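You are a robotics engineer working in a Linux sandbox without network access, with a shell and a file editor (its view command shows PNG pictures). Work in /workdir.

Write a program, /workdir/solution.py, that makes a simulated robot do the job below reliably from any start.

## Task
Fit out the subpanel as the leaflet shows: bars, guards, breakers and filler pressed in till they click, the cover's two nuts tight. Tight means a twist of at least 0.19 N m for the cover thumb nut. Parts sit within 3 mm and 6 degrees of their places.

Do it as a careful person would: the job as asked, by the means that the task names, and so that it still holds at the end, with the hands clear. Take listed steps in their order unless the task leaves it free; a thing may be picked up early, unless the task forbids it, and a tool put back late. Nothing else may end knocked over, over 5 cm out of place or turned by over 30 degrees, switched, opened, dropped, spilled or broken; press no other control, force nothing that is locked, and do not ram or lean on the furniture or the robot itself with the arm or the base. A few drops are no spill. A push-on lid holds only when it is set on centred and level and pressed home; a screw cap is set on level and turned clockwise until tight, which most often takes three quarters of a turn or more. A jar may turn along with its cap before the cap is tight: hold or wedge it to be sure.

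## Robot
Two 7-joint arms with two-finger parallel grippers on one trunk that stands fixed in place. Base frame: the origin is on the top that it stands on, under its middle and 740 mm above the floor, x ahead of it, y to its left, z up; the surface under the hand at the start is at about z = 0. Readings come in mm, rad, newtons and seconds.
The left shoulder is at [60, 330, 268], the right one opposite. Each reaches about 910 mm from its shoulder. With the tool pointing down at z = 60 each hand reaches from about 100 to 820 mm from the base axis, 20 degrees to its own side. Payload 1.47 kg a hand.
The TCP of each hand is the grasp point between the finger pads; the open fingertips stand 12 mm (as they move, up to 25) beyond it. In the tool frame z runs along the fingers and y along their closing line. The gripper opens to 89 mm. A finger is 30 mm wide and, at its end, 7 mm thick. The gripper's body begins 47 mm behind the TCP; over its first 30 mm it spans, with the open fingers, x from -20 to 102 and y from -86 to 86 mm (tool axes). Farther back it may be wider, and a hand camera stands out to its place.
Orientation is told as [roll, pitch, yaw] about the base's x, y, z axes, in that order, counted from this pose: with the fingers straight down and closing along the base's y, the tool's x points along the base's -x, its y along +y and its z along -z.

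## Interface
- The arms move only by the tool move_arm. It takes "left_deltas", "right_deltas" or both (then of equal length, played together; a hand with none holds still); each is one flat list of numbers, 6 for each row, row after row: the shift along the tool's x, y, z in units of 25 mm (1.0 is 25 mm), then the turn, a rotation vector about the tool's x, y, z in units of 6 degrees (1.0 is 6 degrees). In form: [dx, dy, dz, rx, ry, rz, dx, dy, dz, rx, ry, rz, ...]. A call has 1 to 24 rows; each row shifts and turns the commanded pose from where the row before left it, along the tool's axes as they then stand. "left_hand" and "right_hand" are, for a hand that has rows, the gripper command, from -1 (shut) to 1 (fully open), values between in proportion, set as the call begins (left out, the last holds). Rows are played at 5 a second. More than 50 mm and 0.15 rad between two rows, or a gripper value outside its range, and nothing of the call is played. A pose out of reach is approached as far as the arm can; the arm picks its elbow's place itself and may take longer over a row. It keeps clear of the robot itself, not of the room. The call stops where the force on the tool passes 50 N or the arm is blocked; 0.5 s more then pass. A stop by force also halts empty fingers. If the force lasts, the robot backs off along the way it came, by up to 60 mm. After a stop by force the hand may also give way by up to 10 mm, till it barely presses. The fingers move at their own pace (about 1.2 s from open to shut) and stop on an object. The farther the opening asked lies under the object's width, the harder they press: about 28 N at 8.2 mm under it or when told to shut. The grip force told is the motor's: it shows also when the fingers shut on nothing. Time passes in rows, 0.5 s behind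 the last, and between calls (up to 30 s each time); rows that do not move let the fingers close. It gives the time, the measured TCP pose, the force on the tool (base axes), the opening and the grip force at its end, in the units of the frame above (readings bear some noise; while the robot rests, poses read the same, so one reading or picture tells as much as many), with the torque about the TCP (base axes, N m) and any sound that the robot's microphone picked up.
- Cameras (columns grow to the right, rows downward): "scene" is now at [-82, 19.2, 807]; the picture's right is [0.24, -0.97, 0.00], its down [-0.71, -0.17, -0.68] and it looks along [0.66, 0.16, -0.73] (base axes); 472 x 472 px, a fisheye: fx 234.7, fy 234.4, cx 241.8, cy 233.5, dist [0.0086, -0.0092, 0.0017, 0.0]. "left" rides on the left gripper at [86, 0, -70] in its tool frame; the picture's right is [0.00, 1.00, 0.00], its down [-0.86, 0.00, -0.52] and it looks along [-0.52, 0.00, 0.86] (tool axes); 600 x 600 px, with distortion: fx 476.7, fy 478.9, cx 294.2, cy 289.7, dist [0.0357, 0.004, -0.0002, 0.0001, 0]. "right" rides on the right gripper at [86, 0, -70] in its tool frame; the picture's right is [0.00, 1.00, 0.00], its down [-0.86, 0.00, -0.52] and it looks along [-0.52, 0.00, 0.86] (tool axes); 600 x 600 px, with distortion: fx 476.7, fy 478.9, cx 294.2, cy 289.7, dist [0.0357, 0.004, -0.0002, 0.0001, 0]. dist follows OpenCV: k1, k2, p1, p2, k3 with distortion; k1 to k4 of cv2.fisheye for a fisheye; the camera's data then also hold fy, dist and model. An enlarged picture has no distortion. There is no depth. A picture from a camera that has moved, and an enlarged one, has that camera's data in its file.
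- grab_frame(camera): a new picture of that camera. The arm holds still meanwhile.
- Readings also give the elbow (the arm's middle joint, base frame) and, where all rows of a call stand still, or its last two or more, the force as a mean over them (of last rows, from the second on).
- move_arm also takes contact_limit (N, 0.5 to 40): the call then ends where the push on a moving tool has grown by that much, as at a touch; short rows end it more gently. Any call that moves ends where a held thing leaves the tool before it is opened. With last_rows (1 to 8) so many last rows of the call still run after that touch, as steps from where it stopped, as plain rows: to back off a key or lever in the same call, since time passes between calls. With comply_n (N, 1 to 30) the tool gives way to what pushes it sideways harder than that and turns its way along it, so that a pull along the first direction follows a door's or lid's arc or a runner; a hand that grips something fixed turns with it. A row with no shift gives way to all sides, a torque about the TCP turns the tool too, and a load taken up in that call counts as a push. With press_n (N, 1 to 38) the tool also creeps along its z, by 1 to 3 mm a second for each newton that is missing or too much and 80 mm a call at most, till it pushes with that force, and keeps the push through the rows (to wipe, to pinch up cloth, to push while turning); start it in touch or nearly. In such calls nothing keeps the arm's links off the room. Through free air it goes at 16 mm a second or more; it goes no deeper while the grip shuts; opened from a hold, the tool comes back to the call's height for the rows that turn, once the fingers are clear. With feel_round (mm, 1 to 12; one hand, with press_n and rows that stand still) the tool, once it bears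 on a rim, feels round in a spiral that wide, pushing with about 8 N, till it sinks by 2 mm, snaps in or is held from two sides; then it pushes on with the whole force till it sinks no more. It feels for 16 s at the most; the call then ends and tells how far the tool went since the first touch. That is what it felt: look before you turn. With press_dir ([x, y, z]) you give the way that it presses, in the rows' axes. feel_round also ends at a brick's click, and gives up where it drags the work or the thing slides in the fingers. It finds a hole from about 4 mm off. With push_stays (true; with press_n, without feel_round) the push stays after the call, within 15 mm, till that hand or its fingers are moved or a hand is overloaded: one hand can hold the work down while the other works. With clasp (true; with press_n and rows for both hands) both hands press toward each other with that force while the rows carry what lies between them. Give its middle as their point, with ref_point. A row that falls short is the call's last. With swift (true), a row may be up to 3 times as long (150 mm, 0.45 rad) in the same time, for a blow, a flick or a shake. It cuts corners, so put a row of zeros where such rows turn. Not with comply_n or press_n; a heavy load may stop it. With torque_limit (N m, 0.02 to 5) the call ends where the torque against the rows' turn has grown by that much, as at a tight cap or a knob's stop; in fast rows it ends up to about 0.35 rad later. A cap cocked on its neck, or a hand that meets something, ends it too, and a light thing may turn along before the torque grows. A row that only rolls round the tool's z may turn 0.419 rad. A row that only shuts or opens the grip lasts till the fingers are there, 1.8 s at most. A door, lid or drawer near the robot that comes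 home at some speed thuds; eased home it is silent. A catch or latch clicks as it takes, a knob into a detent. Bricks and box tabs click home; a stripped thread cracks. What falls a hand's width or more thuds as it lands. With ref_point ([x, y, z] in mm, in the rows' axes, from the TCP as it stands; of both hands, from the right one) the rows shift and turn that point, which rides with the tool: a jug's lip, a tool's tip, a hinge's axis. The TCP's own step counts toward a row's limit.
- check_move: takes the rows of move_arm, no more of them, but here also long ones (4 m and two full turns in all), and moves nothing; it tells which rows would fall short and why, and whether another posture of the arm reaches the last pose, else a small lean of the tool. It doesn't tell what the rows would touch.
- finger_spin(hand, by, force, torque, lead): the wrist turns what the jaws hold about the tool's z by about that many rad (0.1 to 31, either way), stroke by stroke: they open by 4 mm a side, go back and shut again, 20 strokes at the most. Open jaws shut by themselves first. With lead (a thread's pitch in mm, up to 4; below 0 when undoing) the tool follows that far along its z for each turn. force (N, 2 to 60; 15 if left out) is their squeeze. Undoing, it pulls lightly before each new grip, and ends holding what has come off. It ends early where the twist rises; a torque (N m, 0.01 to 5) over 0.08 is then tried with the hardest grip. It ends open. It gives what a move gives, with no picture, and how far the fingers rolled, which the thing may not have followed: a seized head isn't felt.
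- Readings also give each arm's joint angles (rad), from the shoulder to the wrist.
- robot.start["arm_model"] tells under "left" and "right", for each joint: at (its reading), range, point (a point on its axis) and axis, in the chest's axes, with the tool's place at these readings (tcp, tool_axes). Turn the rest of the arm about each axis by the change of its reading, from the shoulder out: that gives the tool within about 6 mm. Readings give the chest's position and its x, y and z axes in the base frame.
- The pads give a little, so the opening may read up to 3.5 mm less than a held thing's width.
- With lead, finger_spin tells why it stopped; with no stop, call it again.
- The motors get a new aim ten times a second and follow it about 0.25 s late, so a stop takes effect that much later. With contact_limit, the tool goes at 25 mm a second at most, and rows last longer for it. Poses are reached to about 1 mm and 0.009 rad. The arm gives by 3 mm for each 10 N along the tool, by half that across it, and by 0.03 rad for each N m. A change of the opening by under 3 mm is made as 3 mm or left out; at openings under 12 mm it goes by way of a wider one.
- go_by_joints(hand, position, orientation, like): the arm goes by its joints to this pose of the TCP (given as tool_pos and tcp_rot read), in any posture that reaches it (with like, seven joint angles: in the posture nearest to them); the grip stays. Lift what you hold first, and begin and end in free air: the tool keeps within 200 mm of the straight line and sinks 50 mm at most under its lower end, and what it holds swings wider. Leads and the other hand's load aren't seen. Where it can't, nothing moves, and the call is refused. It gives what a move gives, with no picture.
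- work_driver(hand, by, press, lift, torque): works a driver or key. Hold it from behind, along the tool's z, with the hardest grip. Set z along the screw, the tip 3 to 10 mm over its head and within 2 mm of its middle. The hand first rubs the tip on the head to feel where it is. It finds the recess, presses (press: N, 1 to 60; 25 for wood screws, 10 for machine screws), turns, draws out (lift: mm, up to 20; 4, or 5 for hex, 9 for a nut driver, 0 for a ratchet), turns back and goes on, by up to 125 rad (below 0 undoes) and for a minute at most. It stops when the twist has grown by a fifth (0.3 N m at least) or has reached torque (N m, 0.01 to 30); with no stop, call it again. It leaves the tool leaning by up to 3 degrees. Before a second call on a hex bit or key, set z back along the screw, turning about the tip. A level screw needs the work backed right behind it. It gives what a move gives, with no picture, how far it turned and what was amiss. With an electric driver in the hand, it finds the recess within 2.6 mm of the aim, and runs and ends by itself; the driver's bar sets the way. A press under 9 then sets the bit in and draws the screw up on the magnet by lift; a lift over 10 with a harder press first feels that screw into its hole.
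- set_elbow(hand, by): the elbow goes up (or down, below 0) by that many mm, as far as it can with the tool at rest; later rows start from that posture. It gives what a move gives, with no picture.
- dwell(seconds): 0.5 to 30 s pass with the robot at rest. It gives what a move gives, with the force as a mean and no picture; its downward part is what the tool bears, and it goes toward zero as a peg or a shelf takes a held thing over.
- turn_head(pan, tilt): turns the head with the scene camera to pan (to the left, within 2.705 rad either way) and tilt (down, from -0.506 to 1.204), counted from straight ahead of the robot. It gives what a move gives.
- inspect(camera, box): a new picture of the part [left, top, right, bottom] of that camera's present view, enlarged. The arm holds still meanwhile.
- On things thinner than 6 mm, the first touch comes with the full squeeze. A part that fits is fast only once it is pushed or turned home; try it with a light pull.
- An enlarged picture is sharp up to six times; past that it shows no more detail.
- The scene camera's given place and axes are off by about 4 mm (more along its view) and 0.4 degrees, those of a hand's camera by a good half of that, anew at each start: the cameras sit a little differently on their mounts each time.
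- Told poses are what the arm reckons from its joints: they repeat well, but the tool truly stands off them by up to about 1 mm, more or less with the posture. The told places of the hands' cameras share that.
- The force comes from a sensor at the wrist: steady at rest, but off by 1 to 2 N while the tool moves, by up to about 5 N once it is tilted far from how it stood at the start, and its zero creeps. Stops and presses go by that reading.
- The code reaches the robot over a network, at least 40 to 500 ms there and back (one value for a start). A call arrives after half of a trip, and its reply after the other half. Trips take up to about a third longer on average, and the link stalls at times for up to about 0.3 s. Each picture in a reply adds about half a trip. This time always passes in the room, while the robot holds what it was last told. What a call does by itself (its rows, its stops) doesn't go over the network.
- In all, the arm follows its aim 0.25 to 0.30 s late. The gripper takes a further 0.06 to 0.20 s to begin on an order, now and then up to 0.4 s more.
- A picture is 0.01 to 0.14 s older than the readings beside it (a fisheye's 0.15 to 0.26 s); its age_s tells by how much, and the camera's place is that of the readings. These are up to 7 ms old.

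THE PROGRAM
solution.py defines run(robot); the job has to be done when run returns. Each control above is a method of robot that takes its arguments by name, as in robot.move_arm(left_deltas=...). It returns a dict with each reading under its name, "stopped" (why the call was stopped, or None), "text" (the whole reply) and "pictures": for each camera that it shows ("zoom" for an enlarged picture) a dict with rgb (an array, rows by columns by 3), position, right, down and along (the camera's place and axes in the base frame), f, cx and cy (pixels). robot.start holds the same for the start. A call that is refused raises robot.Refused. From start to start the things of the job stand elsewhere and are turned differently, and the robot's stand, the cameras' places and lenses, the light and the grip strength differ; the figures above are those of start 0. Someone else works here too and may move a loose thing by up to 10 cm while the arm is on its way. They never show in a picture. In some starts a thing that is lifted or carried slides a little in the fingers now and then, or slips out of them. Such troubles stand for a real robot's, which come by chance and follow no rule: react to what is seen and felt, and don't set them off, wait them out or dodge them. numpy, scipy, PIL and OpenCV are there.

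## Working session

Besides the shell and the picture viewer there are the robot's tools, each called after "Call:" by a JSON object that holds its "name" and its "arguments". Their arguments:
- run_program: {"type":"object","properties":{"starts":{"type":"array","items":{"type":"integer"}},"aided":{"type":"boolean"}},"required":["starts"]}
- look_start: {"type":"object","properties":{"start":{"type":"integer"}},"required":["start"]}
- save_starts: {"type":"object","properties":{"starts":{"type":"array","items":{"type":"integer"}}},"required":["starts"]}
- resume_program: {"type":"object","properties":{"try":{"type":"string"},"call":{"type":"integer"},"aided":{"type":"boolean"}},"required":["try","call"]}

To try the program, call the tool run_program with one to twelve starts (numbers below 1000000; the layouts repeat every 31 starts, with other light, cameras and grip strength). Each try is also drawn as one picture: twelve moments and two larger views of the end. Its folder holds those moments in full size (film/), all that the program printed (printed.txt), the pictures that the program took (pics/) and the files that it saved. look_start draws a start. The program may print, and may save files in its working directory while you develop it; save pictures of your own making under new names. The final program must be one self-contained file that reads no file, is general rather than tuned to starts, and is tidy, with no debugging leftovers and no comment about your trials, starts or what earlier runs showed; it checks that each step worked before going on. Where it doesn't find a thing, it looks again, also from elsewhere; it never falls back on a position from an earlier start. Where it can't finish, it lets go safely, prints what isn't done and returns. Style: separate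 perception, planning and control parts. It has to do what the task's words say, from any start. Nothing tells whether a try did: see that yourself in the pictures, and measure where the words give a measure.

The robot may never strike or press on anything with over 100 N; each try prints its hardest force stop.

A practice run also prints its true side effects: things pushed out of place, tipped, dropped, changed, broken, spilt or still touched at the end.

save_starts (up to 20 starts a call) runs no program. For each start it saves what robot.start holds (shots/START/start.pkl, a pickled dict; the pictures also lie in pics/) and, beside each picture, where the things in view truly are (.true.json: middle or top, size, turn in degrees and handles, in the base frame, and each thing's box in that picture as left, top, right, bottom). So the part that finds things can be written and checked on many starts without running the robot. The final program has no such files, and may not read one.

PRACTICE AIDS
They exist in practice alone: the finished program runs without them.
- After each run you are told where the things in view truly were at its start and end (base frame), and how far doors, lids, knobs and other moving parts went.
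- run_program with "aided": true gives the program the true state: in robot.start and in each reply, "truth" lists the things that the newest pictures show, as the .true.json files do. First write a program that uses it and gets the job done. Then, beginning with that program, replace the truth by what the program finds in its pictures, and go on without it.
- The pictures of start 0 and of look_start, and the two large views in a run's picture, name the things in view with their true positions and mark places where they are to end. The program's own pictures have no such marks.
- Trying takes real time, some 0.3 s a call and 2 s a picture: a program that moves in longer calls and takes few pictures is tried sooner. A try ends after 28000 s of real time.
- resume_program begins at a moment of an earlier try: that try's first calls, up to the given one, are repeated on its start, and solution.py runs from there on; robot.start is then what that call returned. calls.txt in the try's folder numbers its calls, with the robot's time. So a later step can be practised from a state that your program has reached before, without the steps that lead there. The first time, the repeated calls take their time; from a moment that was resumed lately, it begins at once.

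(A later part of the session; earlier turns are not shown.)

```bash
cd /workdir; cat dev/lib.py | head -80; cat dev/mont.py; ls runs/034_start72/o0*.jpg | head -60
```

```text
import glob,pickle,sys,os,time
sys.path.insert(0,'/workdir/dev')
def load_src(g,upto='z'):
    for f in sorted(glob.glob('/workdir/src/*.py')):
        if os.path.basename(f)[0]<=upto: exec(compile(open(f).read(),f,'exec'),g)
load_src(globals(),os.environ.get('UPTO','z'))
np.set_printoptions(precision=2,suppress=True,linewidth=200)
def pk(path): return pickle.load(open(path,'rb'))[0]
def overlay(view,items,scale=1,gamma=0.7,crop=None,img=None):
    """items: (shape, shape->camera pose[,colour])"""
    im=(255*(view.rgb/255.)**gamma).astype('uint8') if img is None else img
    im=cv2.resize(im,None,fx=scale,fy=scale,interpolation=cv2.INTER_CUBIC)
    for it in items:
        sh,T=it[:2]; col=it[2] if len(it)>2 else (0,255,255)
        i=sh.visible(inverse(T)[:3,3])
        i=i[~view.blocked(apply(view.pose@T,sh.middle[i]))]
        a=(view.pixels(apply(T,sh.middle[i]-0.55*sh.half[i]))+.5)*scale-.5; b=(view.pixels(apply(T,sh.middle[i]+0.55*sh.half[i]))+.5)*scale-.5
        for p,q in zip(a,b):
            if max(abs(p).max(),abs(q).max())<2e4: cv2.line(im,tuple((p*16).astype(int)),tuple((q*16).astype(int)),col,1,cv2.LINE_AA,4)
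    if crop is not None:
        x0,y0,x1,y1=[int(max(0,v*scale)) for v in crop]; im=im[y0:y1,x0:x1]
    return im
def sheet(ims,out='/tmp/m.png',cols=3,size=None):
    from PIL import Image
    size=size or max(max(i.shape[:2]) for i in ims)
    W=Image.new('RGB',(size*min(cols,len(ims)),size*((len(ims)+cols-1)//cols)))
    for k,a in enumerate(ims):
        if a.size==0: continue
        im=Image.fromarray(np.ascontiguousarray(a)); s=size/max(im.size)
        if abs(s-1)>1e-3: im=im.resize((max(1,int(im.size[0]*s)),max(1,int(im.size[1]*s))),Image.LANCZOS)
        W.paste(im,(size*(k%cols),size*(k//cols)))
    W.save(out)
def text(im,s,y=12):
    im=np.ascontiguousarray(im); cv2.putText(im,s,(3,y),0,0.42,(0,0,0),3); cv2.putText(im,s,(3,y),0,0.42,(255,255,0),1); return im
def edge_offsets(match,shape,names=None,minn=3):
    """per model edge, the 3d displacement which the pictures ask for"""
    rows={}
    for e,(view,sh,place) in zip(match.edges,match.terms):
        if sh is not shape or not len(e.at): continue
        T=place(match.x); J=np.stack([(e.moved(T@pose(a*0.01))-e.moved(T))*100 for a in np.eye(3)],1)
        like=e.likeness(e.moved(T),0.5); k=like.argmax(1)
        for i in range(len(k)):
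            if like[i,k[i]]>0.1: rows.setdefault(int(sh.edge[e.index[i],0]),[]).append((J[i],e.offset[i,k[i]]-e.moved(T)[i],1/(0.1+e.pixel[i])))
    for n,r in sorted(rows.items()):
        if len(r)<minn: continue
        J=np.array([a[0] for a in r]);o=np.array([a[1] for a in r]);w=np.array([a[2] for a in r])
        ww=w.copy()
        for _ in range(8):
            d=np.linalg.solve((J*ww[:,None]**2).T@J+np.eye(3)*1.0,(J*ww[:,None]**2).T@o); ww=w/np.sqrt(1+((J@d-o)/0.15)**2)
        m=shape.edge[:,0]==n; mid=shape.middle[m].mean(0); ax=np.abs(shape.half[m][0]).argmax()
        print('xyz'[ax],'mid',mid,'len %.0f'%(2*norm(shape.half[m]).sum()),'n',len(r),'d',d,'rms %.2f'%np.median(np.abs(J@d-o)))
KINDS={k.name:k for k in PARTS+[BOX,COVER,LEAFLET,COLUMN,MAST]}
def load_state(path):
    d=pickle.load(open(path,'rb')); w=World([Thing(KINDS[n],T,l) for n,T,l,_ in d['things']]); w.fitted=[t for t,e in zip(w.things,d['things']) if e[3]]; w.box=[t for t in w.things if t.kind is BOX][0]
    w.clear,w.strange,w.table=[np.unpackbits(m).reshape(w.clear.shape)>0 for m in d['maps']]; w.mats=d['mats']
    P=Planner(d['start'],w); P.refused=d['refused']; return w,P,leaflet_steps()[-d['todo']:],d
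def draw_world(w):
    im=np.zeros(w.clear.shape+(3,),np.uint8); im[w.table]=(70,70,70); im[w.clear]=(60,120,60); im[w.strange]=(255,0,0)
    for th in w.things:
        for so in th.kind.shape.solids: stamp(im,apply(th.pose,so),(255,255,0) if th.loose else (150,150,255))
    return im[::-1,::-1].copy()
def load_view(path):
    d=pickle.load(open(path,'rb')); T=d['told']
    v=View(dict(rgb=cv2.imdecode(d['png'],1),f=d['f'],cx=d['centre'][0],cy=d['centre'][1],right=T[:3,0],down=T[:3,1],along=T[:3,2],position=T[:3,3]),d['camera'],inverse(T)@d['pose'])
    v.blockers=[(finger_shape(round(d['width'])),v.tool)]+[(KINDS[n].shape,T) for n,T,l in d['things'] if not l]
    return v,d
def lean(T): return math.degrees(math.atan2(T[2,0],-T[2,2]))
def crop_on(v,kind,T,margin=8,items=None,size=400):
    px=v.project(apply(T,kind.shape.corners)); c=(px.min(0)+px.max(0))/2; h=(px.max(0)-px.min(0)).max()/2+margin
    return overlay(v,[(kind.shape,inverse(v.pose)@T)] if items is None else items,size/2/h,crop=(*(c-h),*(c+h)))
def dump_pose(v,d): return d['T'] if 'T' in d else v.tool@d['held']
import json
def run_of(i): return sorted(glob.glob(f'/workdir/runs/02[356]_start{i}'))[-1]
def pic_views(run,n=None):
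    out=[]
    for f in sorted(glob.glob(run+'/pics/*_zoom.json'))[:n]:
        j=json.load(open(f)); j['rgb']=cv2.imread(f[:-5]+'.png')[...,::-1].copy(); v=View(j); v.blockers=[(finger_shape(89),v.tool),(COLUMN.shape,shift(60,330)),(COLUMN.shape,shift(60,-330)),(MAST.shape,shift())]; out.append(v)
    return out
def truth_of(i):
    out={}
import sys,pickle,numpy as np
from PIL import Image, ImageDraw
def load(n):
    if n.endswith('.png'): return np.array(Image.open(n).convert('RGB'))
    d=pickle.load(open(n,'rb')); 
    return (d[0] if isinstance(d,tuple) else d)['rgb']
def mont(names,out='/tmp/m.png',cols=3,gamma=0.7,size=600,grid=False):
    rows=(len(names)+cols-1)//cols
    W=Image.new('RGB',(size*min(cols,len(names)),size*rows))
    for i,n in enumerate(names):
        a=load(n) if isinstance(n,str) else n
        a=(255*(a/255.)**gamma).astype('uint8')
        im=Image.fromarray(a)
        if im.size!=(size,size): im=im.resize((size,size),Image.LANCZOS)
        if isinstance(n,str): ImageDraw.Draw(im).text((3,3),n.split('/')[-1],fill=(255,255,0))
        W.paste(im,(size*(i%cols),size*(i//cols)))
    W.save(out)
if __name__=='__main__':
    import argparse
    ap=argparse.ArgumentParser(); ap.add_argument('f',nargs='+'); ap.add_argument('-o',default='/tmp/m.png'); ap.add_argument('-c',type=int,default=3); ap.add_argument('-g',type=float,default=0.7); ap.add_argument('-s',type=int,default=600)
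    a=ap.parse_args(); mont(a.f,a.o,a.c,a.g,a.s)
runs/034_start72/o0027_cal.jpg
runs/034_start72/o0027_cal1.jpg
runs/034_start72/o0027_cal2.jpg
runs/034_start72/o0027_cal3.jpg
runs/034_start72/o0059_pre.jpg
runs/034_start72/o0070_hand.jpg
runs/034_start72/o0082_pre.jpg
runs/034_start72/o0096_pre.jpg
runs/034_start72/o0105_hand.jpg
runs/034_start72/o0118_pre.jpg
runs/034_start72/o0128_hand.jpg
runs/034_start72/o0139_pre.jpg
runs/034_start72/o0153_box.jpg
runs/034_start72/o0153_hand.jpg
runs/034_start72/o0172_pre.jpg
runs/034_start72/o0182_pre.jpg
runs/034_start72/o0196_pre.jpg
runs/034_start72/o0213_hand.jpg
runs/034_start72/o0231_cal.jpg
runs/034_start72/o0231_cal1.jpg
runs/034_start72/o0231_cal2.jpg
runs/034_start72/o0236_pre.jpg
runs/034_start72/o0245_box.jpg
runs/034_start72/o0245_hand.jpg
runs/034_start72/o0263_pre.jpg
runs/034_start72/o0304_pre.jpg
runs/034_start72/o0319_pre.jpg
runs/034_start72/o0324_box.jpg
runs/034_start72/o0324_hand.jpg
runs/034_start72/o0343_pre.jpg
runs/034_start72/o0353_pre.jpg
runs/034_start72/o0367_pre.jpg
runs/034_start72/o0433_pre.jpg
runs/034_start72/o0442_hand.jpg
runs/034_start72/o0456_pre.jpg
runs/034_start72/o0466_box.jpg
runs/034_start72/o0466_hand.jpg
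runs/034_start72/o0489_pre.jpg
runs/034_start72/o0497_box.jpg
runs/034_start72/o0497_hand.jpg
runs/034_start72/o0522_pre.jpg
runs/034_start72/o0531_box.jpg
runs/034_start72/o0531_hand.jpg
runs/034_start72/o0555_pre.jpg
runs/034_start72/o0565_hand.jpg
runs/034_start72/o0577_pre.jpg
runs/034_start72/o0585_box.jpg
runs/034_start72/o0585_hand.jpg
runs/034_start72/o0602_pre.jpg
runs/034_start72/o0612_hand.jpg
runs/034_start72/o0625_pre.jpg
runs/034_start72/o0640_pre.jpg
runs/034_start72/o0650_hand.jpg
runs/034_start72/o0663_pre.jpg
runs/034_start72/o0671_box.jpg
runs/034_start72/o0671_hand.jpg
runs/034_start72/o0686_pre.jpg
runs/034_start72/o0695_hand.jpg
runs/034_start72/o0708_pre.jpg
runs/034_start72/o0716_box.jpg
```

```bash
cd /workdir; cat src/c_matching.py; cat src/a_geometry.py
```

```text
# =============================================================================
# Perception, part 1: pictures, and matching shapes to their edges
# =============================================================================


def fill(image, points, value=1):
    """Paints the convex hull of these points."""
    cv2.fillConvexPoly(image, cv2.convexHull(np.rint(np.clip(points, -3e4, 3e4) * 8).astype(np.int32)), value, shift=3)


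def widen(image, by):
    """Spreads the highest values of an image by so many pixels; below 0, the lowest."""
    size = 2 * round(abs(by)) + 1
    disc = cv2.getStructuringElement(cv2.MORPH_ELLIPSE, (size, size))
    return (cv2.dilate if by > 0 else cv2.erode)(image.astype(np.uint8) if image.dtype == bool else image, disc)


class View:
    """An undistorted picture of a hand's camera; mount is the camera's true pose, counted from the told one."""

    def __init__(self, picture, camera="", mount=np.eye(4), blockers=()):
        self.camera, self.rgb, self.f = camera, np.asarray(picture["rgb"]), picture["f"]
        self.centre = np.array([picture["cx"], picture["cy"]])
        self.size = len(self.rgb[0]), len(self.rgb)
        axes = np.array([picture["right"], picture["down"], picture["along"]]).T
        self.told = pose(picture["position"], Rotation.from_matrix(axes).as_matrix())
        self.pose, self.tool = self.told @ mount, self.told @ inverse(CAMERA)
        self.blockers = list(blockers)  # (shape, pose) of known things that may hide others
        self.tone = cv2.GaussianBlur(np.sqrt(self.rgb.astype(np.float32) / 255), (0, 0), 0.7)

    def pixels(self, points):
        """Pixels of points in the camera's frame."""
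        return points[..., :2] / np.maximum(points[..., 2:], 1.0) * self.f + self.centre

    def project(self, points):
        return self.pixels(apply(inverse(self.pose), points))

    def ground(self, pixels, height=0.0):
        """Where the rays of these pixels meet a level plane."""
        rays = (np.asarray(pixels, float) - self.centre) / self.f
        rays = np.concatenate([rays, np.ones_like(rays[..., :1])], -1) @ self.pose[:3, :3].T
        return self.pose[:3, 3] + rays * (height - self.pose[2, 3]) / np.minimum(rays[..., 2:], -0.02)

    def inside(self, pixels, margin=2):
        return ((pixels > margin) & (pixels < np.subtract(self.size, 1 + margin))).all(-1)

    def blocked(self, points, own=None):
        """Which points lie behind the known things; own: the (shape, pose) that they belong to."""
        hidden = np.zeros(len(points), bool)
        for shape, T in self.blockers:
            if not (own and shape is own[0] and norm(T[:3, 3] - own[1][:3, 3]) < (15 if shape.high[0] < 100 else 100)):
                back = inverse(T)
                hidden |= shape.hides(apply(back, self.pose[:3, 3]), apply(back, points), 0.3)
        return hidden

    def outline(self, solids, T, grow=0):
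        """The pixels that these solids cover, and so many more all round."""
        mask = np.zeros(self.size[::-1], np.uint8)
        for solid in solids:
            corners = apply(inverse(self.pose) @ T, solid)
            ahead, behind = corners[corners[:, 2] >= 20], corners[corners[:, 2] < 20]
            cuts = behind + (ahead[:, None] - behind) * (20 - behind[:, 2:]) / (ahead[:, None, 2:] - behind[:, 2:])
            if len(ahead):
                fill(mask, self.pixels(np.vstack([ahead, cuts.reshape(-1, 3)])))
        return widen(mask, grow) > 0

    def sample(self, pixels, image=None):
        image = self.tone if image is None else image
        rows = pixels.reshape(len(pixels), -1, 2).astype(np.float32)
        values = cv2.remap(image, rows, None, cv2.INTER_LINEAR, borderMode=cv2.BORDER_REPLICATE)
        return values.reshape(pixels.shape[:-1] + image.shape[2:])


class Edges:
    """The picture's edges that run beside the visible edge pieces of a shape."""

    def __init__(self, view, shape, T, reach):
        """T is the shape's pose in the camera's frame; reach is how far to look, in mm."""
        index = shape.visible(inverse(T)[:3, 3])
        middle, half = apply(T, shape.middle[index]), shape.half[index] @ T[:3, :3].T
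        at = view.pixels(middle)
        run = view.pixels(middle + 0.8 * half) - at
        keep = view.inside(at, 4) & (middle[:, 2] > 30) & (norm(run) > 1.0)
        keep[keep] = ~view.blocked(apply(view.pose, middle[keep]), (shape, view.pose @ T))
        self.view, self.index, self.points = view, index[keep], shape.middle[index[keep]]
        self.at, self.across = at[keep], unit(run[keep])[:, ::-1] * (1, -1)
        self.pixel = middle[keep, 2] / view.f  # mm for each pixel
        self.weight = np.minimum(1, norm(run[keep]) * self.pixel / 2.5)
        self.offset, self.strength = np.zeros((2, len(self.at), 1))
        if len(self.at):
            self._find_peaks(run[keep], reach)

    def _find_peaks(self, run, reach):
        count = int(np.clip(2 * reach / np.median(self.pixel), 8, 160))
        steps = np.arange(-count - 2, count + 3) / 2
        along = np.linspace(-1, 1, 7)[:, None] * run[:, None, None]
        profile = self.view.sample(self.at[:, None, None] + steps[:, None, None] * self.across[:, None, None] + along)
        profile = profile.mean(2)
        slope = norm(profile[:, 2:] - profile[:, :-2])
        before, here, after = slope[:, :-2], slope[:, 1:-1], slope[:, 2:]
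        peak = (here > before) & (here >= after)
        offset = steps[2:-2] + 0.25 * (after - before) / np.maximum(2 * here - before - after, 1e-6)
        strength = np.where(peak, here ** 2 / (here ** 2 + 0.015 ** 2), 0) * (0.75 + 0.25 * here / (here + 0.05))
        best = np.argsort(-strength, axis=1)[:, :4 + count // 8]
        self.offset = np.take_along_axis(np.where(peak, offset, 0), best, 1) * self.pixel[:, None]
        self.strength = np.take_along_axis(strength, best, 1)

    def moved(self, T):
        """How far each piece moves across itself, in mm, if the shape has this pose instead."""
        return ((self.view.pixels(apply(T, self.points)) - self.at) * self.across).sum(1) * self.pixel

    def likeness(self, moved, blur):
        """For pieces moved by so much: how well they lie on each of the edges found."""
        width = np.hypot(blur, 0.55 * self.pixel).reshape((-1,) + (1,) * moved.ndim)
        spread = (len(self.at),) + (1,) * (moved.ndim - 1) + (self.offset.shape[1],)
        gap = (moved[..., None] - self.offset.reshape(spread)) / width
        return self.strength.reshape(spread) * np.exp(-0.5 * gap ** 2)


class Match:
    """Finds the numbers x for which shapes lie best on the edges of pictures.

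    Each term is (view, shape, place); place(x) is the shape's pose in that view's camera.
    """

    def __init__(self, terms, spread, start=None):
        self.terms, self.spread = terms, np.asarray(spread, float)
        self.x = np.zeros(len(spread)) if start is None else np.array(start, float)
        self.support = self.seen = 0.0
        self.doubt = self.spread.copy()

    def _measure(self, reach):
        self.edges = [Edges(view, shape, place(self.x), reach) for view, shape, place in self.terms]
        steps = np.diag(self.spread * 1e-3)
        self.slopes = [np.stack([e.moved(place(self.x + step)) * 1e3 for step in steps], 1)
                       for e, (_, _, place) in zip(self.edges, self.terms)]
        return sum(len(e.at) for e in self.edges) >= 4

    def search(self, reach, tries=1500):
        """Look for the best fit among all that move the edges by up to about reach mm."""
        if not self._measure(reach):
            return self
        rng = np.random.default_rng(0)
        slopes = np.vstack(self.slopes)
        values, axes = np.linalg.eigh(slopes.T @ slopes / len(slopes))
        scale = np.sqrt(np.maximum(values, 1e-9))
        grid = np.linspace(-reach, reach, 161)
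        rows = np.arange(len(slopes))[:, None]
        best, width = np.zeros((1, len(self.x))), reach / 2.5
        while width > 0.15:
            table = np.vstack([e.weight[:, None] * e.likeness(np.tile(grid, (len(e.at), 1)), 0.15 + width / 4).max(2)
                               for e in self.edges])
            table[:, (0, -1)] = 0
            jitter = rng.standard_normal((tries, len(self.x))) * np.minimum(1, width / scale)
            trials = np.vstack([best, best[np.arange(tries) % len(best)] + jitter @ axes.T])
            cells = np.clip(np.rint((slopes @ trials.T / reach + 1) * 80), 0, 160).astype(int)
            score = table[rows, cells].mean(0) - 0.002 * ((trials + self.x / self.spread) ** 2).sum(1)
            best, width = trials[np.argsort(-score)[:40]], width * 0.6
        self.x = self.x + best[0] * self.spread
        return self

    def refine(self, blurs=(0.5, 0.3, 0.15)):
        """Settle on the nearest edges; support then tells what share of the pieces lie on one."""
        for blur in blurs:
            if not self._measure(4 * blur + 1):
                self.support = self.seen = 0.0
                return self
            step = np.zeros(len(self.x))
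            for _ in range(6):
                normal, pull = np.eye(len(step)), -self.x / self.spread
                for e, slopes in zip(self.edges, self.slopes):
                    like = e.likeness(slopes @ step, blur)
                    like *= (e.weight / (like.sum(1) + 0.1) / (0.3 ** 2 + e.pixel ** 2))[:, None]
                    normal += slopes.T @ (slopes * like.sum(1)[:, None])
                    pull = pull + slopes.T @ (like * e.offset).sum(1)
                step = np.linalg.solve(normal, pull)
            self.x = self.x + step * self.spread
        self.doubt = np.sqrt(np.diag(np.linalg.inv(normal))) * self.spread
        self.fits = [e.likeness(slopes @ step, 0.3).max(1, initial=0) for e, slopes in zip(self.edges, self.slopes)]
        self.seen = sum(e.weight.sum() for e in self.edges)
        self.support = sum(e.weight @ fit for e, fit in zip(self.edges, self.fits)) / self.seen
        return self

import contextlib
import functools
import itertools
import math
from collections import Counter, namedtuple

import cv2
import numpy as np
from scipy.spatial import ConvexHull
from scipy.spatial.transform import Rotation

# =============================================================================
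# Geometry: millimetres and radians; a pose is a 4 x 4 matrix
# =============================================================================

X, Y, Z = np.eye(3)
DEG = math.pi / 180


def pose(position=(0, 0, 0), rotation=np.eye(3)):
    T = np.eye(4)
    T[:3, :3], T[:3, 3] = rotation, position
    return T


def shift(x=0.0, y=0.0, z=0.0):
    return pose((x, y, z))


def turn(axis, angle):
    return pose(rotation=Rotation.from_rotvec(np.multiply(axis, angle)).as_matrix())


def flat(x, y, yaw):
    c, s = math.cos(yaw), math.sin(yaw)
    return np.array([[c, -s, 0, x], [s, c, 0, y], [0, 0, 1, 0], [0, 0, 0, 1]])


def nudge(v):
    """The pose of a shift and a rotation vector, six numbers."""
    return pose(v[:3], Rotation.from_rotvec(v[3:6]).as_matrix())


def inverse(T):
    return pose(-T[:3, :3].T @ T[:3, 3], T[:3, :3].T)


def apply(T, points):
    return np.asarray(points, float) @ T[:3, :3].T + T[:3, 3]


def apply_each(poses, points):
    """The points under each of several poses."""
    return points @ poses[:, :3, :3].transpose(0, 2, 1) + poses[:, None, :3, 3]


def raised(T, by):
    return shift(z=by) @ T


def rotvec(T):
    return Rotation.from_matrix(T[:3, :3]).as_rotvec()


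def norm(v):
    return np.linalg.norm(v, axis=-1)


def unit(v):
    return v / np.maximum(norm(v), 1e-9)[..., None]


def wrap(angle):
    return (angle + math.pi) % (2 * math.pi) - math.pi


def heading(v):
    return math.atan2(v[1], v[0])


def block(x, y, z, bevel=0.0):
    """Corners of a block given by three ranges, with all its edges bevelled."""
    spans = np.sort(np.array([x, y, z], float), axis=1)
    middle, half = spans.mean(1), np.diff(spans)[:, 0] / 2
    signs = np.array(list(itertools.product((-1, 1), repeat=3)))
    if not bevel:
        return middle + signs * half
    return np.vstack([middle + signs * (half - bevel * (1 - axis)) for axis in np.eye(3)])


def extrude(axis, span, outline):
    """Corners of a prism along x (0) or y (1); the outline is in the other of them and z."""
    return np.array([(a, b, z) if axis == 0 else (b, a, z) for a in span for b, z in outline], float)


def lathe(x, y, outline, sides=16):
    """Corners of an upright round body; the outline is in radius and height."""
    angles = np.arange(sides) * 2 * math.pi / sides
    return np.array([(x + r * math.cos(a), y + r * math.sin(a), z) for r, z in outline for a in angles])


def surface(solids, spacing):
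    """Points spread over these solids' faces, their corners among them."""
    points = list(solids)
    for a, b, c in np.vstack([solid[ConvexHull(solid).simplices] for solid in solids]):
        count = math.ceil(1.5 * max(norm(b - a), norm(c - a), norm(c - b)) / spacing)
        weights = np.mgrid[:count + 1, :count + 1].reshape(2, -1).T / count
        points.append(a + weights[weights.sum(1) <= 1] @ [b - a, c - a])
    points = np.vstack(points)
    return points[np.unique(np.floor(points / spacing), axis=0, return_index=True)[1]]


class Shape:
    """A union of convex solids, with its edges cut into short pieces for matching."""

    def __init__(self, solids, piece=8.0, marks=()):
        self.solids = [np.asarray(s, float) for s in solids]
        faces = [self._faces(s) for s in self.solids]
        most = max(map(len, faces))
        self.faces = np.array([np.vstack([f, np.repeat(f[:1], most - len(f), 0)]) for f in faces])
        self.corners = np.vstack(self.solids)
        self.low, self.high = self.corners.min(0), self.corners.max(0)
        edges = [e for s, f in zip(self.solids, faces) for e in self._edges(s, f)]
        edges += [(np.array(a, float), np.array(b, float), n, n) for a, b, n in marks]
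        pieces = []
        for number, (a, b, n1, n2) in enumerate(edges):
            count = math.ceil(norm(b - a) / piece)
            for k in range(count):
                pieces.append((a + (b - a) * (k + 0.5) / count, (b - a) / (2 * count), n1, n2, [number] * 3))
        pieces = np.array(pieces)
        middle, _, n1, n2, _ = pieces.transpose(1, 0, 2)
        seam = (self.holds(middle + 0.2 * (n1 - n2)) | self.holds(middle + 0.2 * (n2 - n1))) & ~self.holds(middle + 0.2 * (n1 + n2))
        self.middle, self.half, self.normal1, self.normal2, self.edge = pieces[~seam | (norm(n1 - n2) < 1e-6)].transpose(1, 0, 2)
        bend = (self.normal1 * self.normal2).sum(1)
        self.smooth = (bend > math.cos(25 * DEG)) & (bend < 0.9999)

    @staticmethod
    def _faces(corners):
        equations = ConvexHull(corners).equations
        return equations[np.unique(equations.round(4), axis=0, return_index=True)[1]]

    @staticmethod
    def _edges(corners, faces):
        on = np.abs(corners @ faces[:, :3].T + faces[:, 3]) < 1e-3
        for i, j in zip(*np.nonzero(np.triu(on.T.astype(int) @ on, 1) >= 2)):
            ends = corners[on[:, i] & on[:, j]]
            along = ends @ np.cross(faces[i, :3], faces[j, :3])
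            a, b = ends[along.argmin()], ends[along.argmax()]
            if norm(b - a) > 1.7:
                yield a, b, faces[i, :3], faces[j, :3]

    def holds(self, points, grow=0.0):
        """Which points lie in the shape."""
        inside = np.zeros(points.shape[:-1], bool)
        for faces in self.faces:
            inside |= (points @ faces[:, :3].T + faces[:, 3] < grow).all(-1)
        return inside

    def hides(self, eye, points, grow=-0.15):
        """Which points lie in or behind the shape, seen from the eye (both in its frame)."""
        hidden = np.zeros(len(points), bool)
        for faces in self.faces:
            depth = faces[:, :3] @ eye + faces[:, 3] - grow
            slope = (points - eye) @ faces[:, :3].T
            cross = -depth / np.where(np.abs(slope) < 1e-9, 1e-9, slope)
            enter = np.where(slope <= -1e-9, cross, 0).max(1)
            leave = np.where(slope > -1e-9, cross, 1).min(1)
            hidden |= np.maximum(enter, 0) < np.minimum(leave, 1)
        return hidden

    def visible(self, eye):
        """Indices of the edge pieces that are seen from the eye."""
        sight = unit(eye - self.middle)
        front1, front2 = (sight * self.normal1).sum(1) > 0, (sight * self.normal2).sum(1) > 0
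        index = np.nonzero(np.where(self.smooth, front1 ^ front2, front1 | front2))[0]
        return index[~self.hides(eye, self.middle[index])]
```

```bash
cd /workdir; cat src/d_scene.py; cd runs/034_start72; python3 - <<'E'
import cv2,numpy as np
n=['o0070_hand','o0118_pre','o0128_hand','o0139_pre','o0153_hand','o0182_pre']
ims=[cv2.resize(cv2.imread(x+'.jpg'),(640,640),interpolation=cv2.INTER_AREA) for x in n]
cv2.imwrite('/tmp/m.png',np.vstack([np.hstack(ims[:3]),np.hstack(ims[3:])]))
E
```

```text
# =============================================================================
# Perception, part 2: which things lie where on the mat
# =============================================================================

TINTS = np.array([[1 / 3, 1 / 3, 1 / 3], [-0.85, 1, -0.15], [0, 1, -1]], np.float32).T  # lightness, green, yellow

# How each paint differs from the mat beside it, and by how much that varies, in the tints above
PAINTS = {
    "dark": ((-0.46, -0.18, -0.19), (0.28, 0.05, 0.08)),
    "steel": ((-0.4, -0.17, -0.2), (0.4, 0.05, 0.08)),
    "grey": ((0.52, -0.16, -0.21), (0.2, 0.05, 0.07)),
    "white": ((0.78, -0.16, -0.17), (0.25, 0.05, 0.07)),
    "silver": ((0.45, -0.14, -0.19), (0.4, 0.07, 0.08)),
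    "brass": ((0.12, -0.24, 0.52), (0.4, 0.07, 0.14)),
    "yellow": ((0.25, -0.14, 0.92), (0.35, 0.06, 0.27)),
    "button": ((0.1, -0.15, 0.4), (0.5, 0.08, 0.4)),
    "blue": ((0.0, 0.12, -0.72), (0.3, 0.12, 0.15)),
    "red": ((-0.12, -0.93, -0.1), (0.3, 0.2, 0.1)),
}
MAT = np.array([4.5, 0.09, 0.31])  # roughly: each camera's own figure is found from here


def paint_cost(paint, colour, trust_in_light=1.0):
    middle, spread = PAINTS[paint]
    return float(((colour - middle) / spread) ** 2 @ (trust_in_light, 1, 1))


def first(entry):
    return entry[0]


class Thing:
    def __init__(self, kind, T, loose=True):
        self.kind, self.pose, self.loose = kind, T, loose
        self.troubles = 0  # how often it couldn't be taken

    @property
    def middle(self):
        return apply(self.pose, self.kind.middle)


def telltale(view, kind, T):
    """For a bar: 1 if its top in this pose shows the row of screws, -1 if it is bare, 0 if it is out of sight."""
    if kind not in BARS:
        return 0.0
    screws, eye, ramp = round(kind.shape.high[0] / 7), apply(inverse(T), view.pose[:3, 3]), unit(np.arange(28) - 13.5)[:, None]
    ripples = []
    for y, z in itertools.product((-3, 0, 3), (16.4, 17)):
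        line = np.array([(x, y, 17) for x in np.arange(0.25 - 7 * screws, 7 * screws, 0.5)])
        points = apply(T, line + (z - 17) * Z)
        pixels = view.project(points)
        seen = view.inside(pixels) & ~view.blocked(points, (kind.shape, T)) & ~kind.shape.hides(eye, line, -0.1)
        rows = view.sample(pixels).reshape(screws, 28, 3)[seen.reshape(screws, 28).all(1)]  # one row for each screw
        if len(rows) > 1:
            rows = rows - rows.mean(1, keepdims=True) - ramp * (rows * ramp).sum(1, keepdims=True)
            ripples.append(((rows.sum(0) ** 2).sum() - (rows ** 2).sum()) / (28 * len(rows) * (len(rows) - 1)))
    return float(np.clip(math.sqrt(max(0, *ripples)) / 0.015 - 2, -1, 1)) if ripples else 0.0


class Finder:
    """Explains what a picture shows against the mat, by the outlines, edges and colours of things."""

    def __init__(self, view, mat):
        self.view = view
        colour = np.log(cv2.GaussianBlur(view.rgb.astype(np.float32), (0, 0), 0.8) + 8) @ TINTS
        some = colour[::4, ::4].reshape(-1, 3)
        for _ in range(5):
            alike = (np.abs(some - mat) < (9, 0.07, 0.14)).all(1)
            if alike.mean() > 0.15:
                mat = np.median(some[alike], 0)
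        self.mat, self.colour = mat, colour - mat
        self.glare = (view.rgb.max(2) >= 225) & (self.colour[..., 0] > 0.5)
        self.bare = (np.hypot(self.colour[..., 1] / 0.085, self.colour[..., 2] / 0.17) < 1) & ~self.glare
        self.hidden = np.pad(np.zeros(np.subtract(self.bare.shape, 4), bool), 2, constant_values=True)
        for shape, T in view.blockers:
            self.hidden |= view.outline(shape.solids, T, 5)
        self.bare &= ~self.hidden
        self.filled = np.where(self.bare, -1, ~self.hidden).astype(np.float32)  # 1: a thing, -1: the mat, 0: can't tell

    def scale(self, point):
        """Pixels for each mm at this point."""
        return self.view.f / max(apply(inverse(self.view.pose), point)[2], 50)

    def explain(self, thing, margin=3.0):
        covered = self.view.outline(thing.kind.shape.solids, thing.pose, 1 + margin * self.scale(thing.pose[:3, 3]))
        self.filled[covered & (self.filled > 0)] = 0

    def guesses(self, kind, rest, at, yaws=None):
        """(score, pose) of the two ways in which a thing near this pixel would fill its outline best."""
        view, height = self.view, apply(rest, kind.middle)[2]
        spot = view.ground(at, height)
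        cell = max(1.4, kind.radius / 24) * self.scale(spot)
        half = 48 if kind.radius > 25 else 24
        grid = np.mgrid[-half:half, -half:half].T * cell + at
        window = view.sample(grid, cv2.blur(self.filled, (math.ceil(cell),) * 2)) * view.inside(grid, 0)
        spectrum = cv2.dft(window.astype(np.float32))
        if yaws is None:
            yaws = np.arange(0, 2 * math.pi / (kind.repeat if rest[2, 2] > 0.9 else 1) - 1e-3, 10 * DEG)
        solids, scores, poses, reach = kind.shape.solids[:8], [], [], round(0.45 * half)
        corners, ends = apply(rest, np.vstack(solids)), np.cumsum([len(solid) for solid in solids])[:-1]
        for yaw in yaws:
            inside = np.zeros(window.shape, np.uint8)
            for outline in np.split((view.project(apply(flat(*spot[:2], yaw), corners)) - at) / cell + half, ends):
                fill(inside, outline)
            kernel = (1.5 * inside - 0.5 * widen(inside, 3)).astype(np.float32)
            score = cv2.idft(cv2.mulSpectrums(spectrum, cv2.dft(kernel), 0, conjB=True), flags=cv2.DFT_SCALE | cv2.DFT_REAL_OUTPUT)
            _, best, _, where = cv2.minMaxLoc(np.roll(score, reach, (0, 1))[:2 * reach + 1, :2 * reach + 1])
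            scores.append(best / max(np.abs(kernel).sum(), 1))
            poses.append(flat(*view.ground(at + (np.array(where) - reach) * cell, height)[:2], yaw) @ rest)
        peaks = np.nonzero((scores >= np.roll(scores, 1)) & (scores >= np.roll(scores, -1)))[0]
        return sorted(((scores[k], poses[k]) for k in peaks), key=first, reverse=True)[:2]

    def shares(self, kind, T):
        """What share of a thing's outline shows something, shows the mat, and spills over its border."""
        view, scale = self.view, self.scale(apply(T, kind.middle))
        inside = view.outline(kind.shape.solids, T)
        core = widen(inside, -1 - 0.7 * scale) > 0
        ring = (widen(inside, 2 + 3.5 * scale) > 0) & (widen(inside, 1 + 1.2 * scale) == 0)
        in_view = view.inside(view.project(apply(T, kind.shape.middle))).mean()
        if not core.any() or not ring.any():
            return 0.0, 0.0, 0.0
        return in_view * (self.filled[core] > 0).mean(), in_view * self.bare[core].mean(), (self.filled[ring] > 0).mean()

    def colours(self, kind, T):
        """The colour that each paint of a thing shows, against the mat round it."""
        view = self.view
        labels = np.zeros(view.size[::-1], np.uint8)
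        far = [-norm(apply(T, solid.mean(0)) - view.pose[:3, 3]) for solid in kind.shape.solids]
        for k in np.argsort(far):
            fill(labels, view.project(apply(T, kind.shape.solids[k])), 1 + kind.paints.index(kind.paints[k]))
        near = (widen(labels, 12) > 0) & self.bare
        light = np.percentile(self.colour[near, 0], 70) if near.any() else 0.0
        colours = {}
        for paint in set(kind.paints):
            k = kind.paints.index(paint)
            rows, columns = np.nonzero((widen(labels == 1 + k, -1) > 0) & ~self.glare)
            pixels = np.transpose([columns, rows])[::1 + len(rows) // 100]
            pixels = pixels[~view.blocked(view.ground(pixels, apply(T, kind.shape.solids[k].mean(0))[2]), (kind.shape, T))]
            if len(pixels) >= 6:
                colours[paint] = np.median(self.colour[pixels[:, 1], pixels[:, 0]], 0) - (light, 0, 0)
        return colours

    def discord(self, kind, T):
        """How badly the colours suit such a thing."""
        return min(20.0, sum(min(paint_cost(paint, colour), 14) for paint, colour in self.colours(kind, T).items()))

    def best_sort(self, kind, T, bias=0.0):
        """The kind, among those of this shape, that the colours suit best."""
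        sorts = SLIM_BREAKERS if kind in SLIM_BREAKERS else [kind]
        return min(sorts, key=lambda sort: self.discord(sort, T) - bias * (sort is kind))

    def rate(self, kind, T, reach=4.0):
        """Fits a thing that rests on the table near this pose; gives (merit, thing)."""
        T, match = fit_on_table([self.view], kind, T, reach)
        shown, bare, spill = self.shares(kind, T)
        merit = match.support - 2 * bare - 0.7 * spill - 0.02 * self.discord(kind, T) - 2 * max(0, 0.7 - shown)
        return merit + 0.1 * telltale(self.view, kind, T), Thing(kind, T)

    def identify(self, at, kinds, likely=(), most=6):
        """(merit, thing) for what lies at this pixel, or None. likely: (kind, rest number) pairs besides the usual."""
        half = max(3, round(5 * self.scale(self.view.ground(at))))
        patch = tuple(slice(max(0, int(k) - half), max(0, int(k)) + half) for k in at[::-1])
        if self.glare[patch].mean() < 0.3:
            colour = np.median(self.colour[patch], (0, 1))
            kinds = [kind for kind in kinds if min(paint_cost(paint, colour, 0.2) for paint in kind.paints) < 20]
        ways = [(kind, number) for kind in kinds for number in range(len(kind.rests))]
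        rated = []
        for odd in (False, True):
            guesses = [(score, kind, T) for kind, number in ways if odd == (number >= kind.usual and (kind, number) not in likely)
                       for score, T in self.guesses(kind, kind.rests[number], at) if score > 0.4]
            guesses = [(score - 0.01 * self.discord(kind, T), kind, T) for score, kind, T in sorted(guesses, key=first, reverse=True)[:4 * most]]
            guesses.sort(key=first, reverse=True)
            for score, kind, T in guesses[:most]:
                if score > guesses[0][0] - 0.15:
                    merit, thing = self.rate(kind, T)
                    rated.append((merit - 0.12 * odd, thing))
            if rated and max(map(first, rated)) > 0.3:
                break
        if not rated:
            return None
        best = max(rated, key=first)[1]
        kind = self.best_sort(best.kind, best.pose)
        return max((self.rate(kind, best.pose @ flip) for flip in [np.eye(4)] + kind.flips), key=first)


def fit_on_table(views, kind, T, reach=0.0):
    """The pose, slid and turned on the table, in which a thing lies best on the pictures' edges."""
    middle = apply(T, kind.middle)
    start = shift(-middle[0], -middle[1]) @ T

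    def placed(x):
        return flat(middle[0] + x[0], middle[1] + x[1], x[2]) @ start
    size = max(reach, 2.0)
    match = Match([(view, kind.shape, lambda x, back=inverse(view.pose): back @ placed(x)) for view in views],
                  (size, size, size / kind.radius if kind.repeat < 24 or abs(T[2, 2]) < 0.9 else 1e-4))
    if reach:
        match.search(reach, 500)
    return placed(match.refine().x), match


CELL = 2.0
CORNER = np.array([-200.0, -900.0])
CELLS = np.mgrid[:500, :1000].transpose(1, 2, 0) * CELL + CORNER  # the x and y of each cell of the maps


def cells(points):
    """The index into the maps of the cells under these points."""
    index = np.rint((np.asarray(points)[..., :2] - CORNER) / CELL).astype(int)
    return np.clip(index[..., 0], 0, 499), np.clip(index[..., 1], 0, 999)


def stamp(grid, points, value=1):
    fill(grid, ((np.asarray(points)[:, :2] - CORNER) / CELL)[:, ::-1], value)


def blobs(mask):
    """(area in square mm, mask) of each connected patch of a map."""
    count, labels, stats, _ = cv2.connectedComponentsWithStats(mask.astype(np.uint8))
    return [(stats[k, cv2.CC_STAT_AREA] * CELL ** 2, labels == k) for k in range(1, count)]


class World:
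    """What is known of the table: its things, where the mat was seen, and what is there but unexplained."""

    def __init__(self, columns):
        self.things, self.box, self.mats = list(columns), None, {}
        self.fitted = []  # the things that sit in the box
        self.puzzles = []  # spots where something was seen from near by but not made out
        self.clear, self.strange, self.suspect, self.table = np.zeros((4,) + CELLS.shape[:2], bool)

    def of_kind(self, kind):
        return [thing for thing in self.things if thing.kind is kind and thing.loose]

    @staticmethod
    def on_mat(thing):
        return apply(thing.pose, thing.kind.shape.corners)[:, 2].min() < 3

    def read(self, view):
        """Notes where a picture shows the mat, and gives its finder."""
        finder = Finder(view, self.mats.get(view.camera, MAT))
        self.mats[view.camera] = finder.mat
        self.clear |= self._spread(view, finder.bare) > 0.9
        solid = [patch for area, patch in blobs(widen(self.clear, -5)) if area > 6000]
        if solid:
            table = np.zeros(self.table.shape, np.uint8)
            stamp(table, CELLS[np.any(solid, 0)])
            self.table = widen(table, 5) > 0
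        return finder

    @staticmethod
    def _spread(view, image):
        """An image of the picture's size, laid out on the table."""
        pixels = view.project(np.dstack([CELLS, np.zeros(CELLS.shape[:2])]))
        return view.sample(pixels, image.astype(np.float32)) * view.inside(pixels)

    def prepare(self, finder, but=None):
        """Leaves in a finder only what is on the table and is not a known thing; gives each pixel's place."""
        view = finder.view
        ground = view.ground(np.mgrid[:view.size[0], :view.size[1]].T)
        finder.filled[~self.table[cells(ground)]] = 0
        for thing in self.things:
            if thing is not but:
                finder.explain(thing, 3 if thing.kind in PARTS + [BOX, COVER] else 12)
        return ground

    @staticmethod
    def _seeds(finder, ground, thinnest, area=True):
        """(pixel, radius in mm) of the thickest unexplained patches, one after the other."""
        view = finder.view
        size = ((ground - view.pose[:3, 3]) @ view.pose[:3, 2]) / view.f
        todo = (area & (size < 2.5)).astype(np.uint8)
        for _ in range(40):
            todo[finder.filled <= 0] = 0
            _, radius, _, at = cv2.minMaxLoc((cv2.distanceTransform(todo, cv2.DIST_L2, 3) * size).astype(np.float32))
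            if radius < thinnest:
                return
            yield np.array(at, float), radius
            cv2.circle(todo, at, round(max(1.6 * radius, 14) / size[at[::-1]]), 0, -1)

    def find_large(self, kind, finders, near=None):
        """Looks for the box, the cover or (near a given pose) the leaflet; adds it if it is found."""
        guesses, yaws = [], None if near is None else heading(near[:, 0]) + np.arange(-10, 11, 5) * DEG
        for finder in finders:
            seeds = [at for at, _ in itertools.islice(self._seeds(finder, self.prepare(finder), 25), 6)]
            for at in seeds if near is None else [finder.view.project(apply(near, kind.middle))]:
                if finder.view.inside(at, -200):
                    guesses += [(score, T, finder) for score, T in finder.guesses(kind, kind.rests[0], at, yaws)[:1]]
        rated = []
        for _, rough, finder in sorted(guesses, key=first, reverse=True)[:3]:
            for _, T in finder.guesses(kind, kind.rests[0], finder.view.project(apply(rough, kind.middle)), yaws):
                T, match = fit_on_table([finder.view], kind, fit_on_table([finder.view], kind, T, 20)[0], 4)
                _, bare, spill = finder.shares(kind, T)
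                rated.append((match.support - 2 * bare - 0.3 * spill, Thing(kind, T, loose=kind is COVER)))
        merit, thing = max(rated, key=first, default=(0, None))
        if merit < 0.15:
            return None
        self.things.append(thing)
        return thing

    def station(self, points):
        """Which points lie where this job's parts belong: beside the box and not at the next job."""
        return apply(inverse(self.box.pose), points)[..., 0] < 380

    def _recheck(self, finder):
        """Follows the loose things that a picture shows a little moved, and forgets those that are gone."""
        for thing in [thing for thing in self.things if thing.loose and self.on_mat(thing)]:
            shown, bare, _ = finder.shares(thing.kind, thing.pose)
            gone = bare > 0.3
            if not gone and shown + bare > 0.85 and finder.scale(thing.middle) > 0.9:
                T, match = fit_on_table([finder.view], thing.kind, thing.pose, 5)
                gone = match.support <= 0.3 and bare > 0.08
                if match.support > 0.3:
                    thing.pose = T
            if gone:
                self.things.remove(thing)
                self.forget(thing.middle, 110 + thing.kind.radius)

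    def update(self, finder, closer=None):
        """Brings the things and the maps up to date by a picture; closer(point) gives an enlarged view of what is new."""
        view, inland = finder.view, widen(self.table, -8) > 0
        self._recheck(finder)
        if closer and not any(thing.kind is COVER for thing in self.things):
            self.find_large(COVER, [finder])
        ground, shown = self.prepare(finder), self._spread(view, ~finder.hidden) > 0.9
        if closer:
            self.suspect &= ~shown
        patience = len(self.puzzles) + 6 if closer else 0
        for at, radius in self._seeds(finder, ground, 3, self.station(ground) & inland[cells(ground)]):
            point, found = view.ground(at, 10), None
            if 3.5 < radius < 45 and len(self.puzzles) < patience and sum(norm(point - spot) < 20 for spot in self.puzzles) < 3:
                near = self.enlarged(closer(point))
                found = near.identify(near.view.project(point), PARTS)
                if not found or found[0] < (0.22 if norm(at - view.centre) < 70 else 0.42):
                    self.puzzles.append(point)
                    found = None
            if found:
                self.things.append(found[1])
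                finder.explain(found[1])
            elif radius < 45:
                self.suspect |= norm(CELLS - point[:2]) < 10
        self.clear |= self._spread(view, finder.bare) > 0.9
        self.strange[shown] = (widen(widen(self._spread(view, finder.filled) > 0.9, -2), 2) > 0)[shown]
        self.strange &= inland & ~self.clear

    def forget(self, point, radius):
        """Takes the mat round a point as unseen."""
        self.clear &= norm(CELLS - point[:2]) > radius
        self.puzzles[:] = [spot for spot in self.puzzles if norm((spot - point)[:2]) > radius]

    def enlarged(self, view, but=None):
        finder = Finder(view, self.mats[view.camera])
        self.prepare(finder, but)
        return finder

    def unexplored(self, visited):
        """The middle of the place that is most likely to hold a part not yet found, or None."""
        covered = np.zeros(self.clear.shape, np.uint8)
        for thing in self.things:
            stamp(covered, apply(thing.pose, thing.kind.shape.corners))
        spots = np.dstack([CELLS, np.zeros(CELLS.shape[:2])])
        todo = (widen(self.table, -8) > 0) & self.station(spots) & (widen(covered, 3) == 0)
        for spot in visited:
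            todo &= norm(spots - spot) > 70
        for mask in (self.strange & todo, self.suspect & todo, ~self.clear & todo):
            mask = widen(mask, -3)
            if mask.any():
                return spots[np.unravel_index((cv2.blur(mask.astype(np.float32), (90, 90)) * mask).argmax(), mask.shape)]
        return None


def calibrate(views, things):
    """Corrects the box's pose and finds a camera's mount, from pictures of the box and the things in it."""
    centre = things[0].pose

    def moved(x):
        return centre @ flat(*x[:3]) @ inverse(centre)
    match = Match([(view, thing.kind.shape, lambda x, view=view, T=thing.pose: inverse(view.told @ nudge(x[3:])) @ moved(x) @ T)
                   for view in views for thing in things], (5, 5, 0.02, 2, 2, 3, 0.004, 0.004, 0.004))
    match.search(12).search(3).refine((0.8, 0.5, 0.3, 0.3))
    return moved(match.x), nudge(match.x[3:]), match


def fit_in_hand(view, kind, held, reach):
    """The pose in the tool's frame of a thing that may have slid and turned between the pads.

    Its distance from the camera shows poorly, so it is taken to have changed no more than its place across the sight.
    """
    back = inverse(view.pose) @ view.tool
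    sight = unit((apply(held, kind.middle) - CAMERA[:3, 3]) * (1, 0, 1))

    def slid(x):
        return about_pads(nudge(np.append(x[:3] @ [np.cross(Y, sight), Y, sight], x[3:]))) @ held

    def fit(depth):
        spread = np.multiply((1, 0.15, 0, 0.006, 0.03, 0.006), reach / 2) + (0, 0, depth, 0, 0, 0)
        return Match([(view, kind.shape, lambda x: back @ slid(x))], spread).search(reach).refine()
    match = fit(0.3)
    if abs(match.x[0]) > 1.2:
        match = fit(abs(match.x[0]) / 2)
    free = fit(reach / 2)
    match = free if free.support > match.support + 0.12 else match
    return slid(match.x), match


def fit_near(view, things, about, spread, reach):
    """The shift by which things stand off their poses, all together, as seen near a point."""
    back, about = inverse(view.pose), pose(about)

    def moved(x):
        return about @ nudge(x) @ inverse(about)
    match = Match([(view, thing.kind.shape, lambda x, T=thing.pose: back @ moved(x) @ T) for thing in things], spread)
    return moved(match.search(reach).refine().x), match


def fit_lying(view, kind, T, reach):
    """How well a thing that lies near this pose fits the picture, and the shift by which it does."""
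    spread = np.multiply((1, 1, 0, 0, 0, 1 / kind.radius if kind is not NUT else 1e-4), reach / 2) + (0, 0, 0.8, 0.003, 0.003, 0)
    change, match = fit_near(view, [Thing(kind, T)], apply(T, kind.middle), spread, reach)
    return match.support + 0.1 * telltale(view, kind, change @ T), change


def fit_box(view, things, about):
    return fit_near(view, things, about, (1.0, 1.0, 0.7, 0.003, 0.003, 0.004), 3)
```

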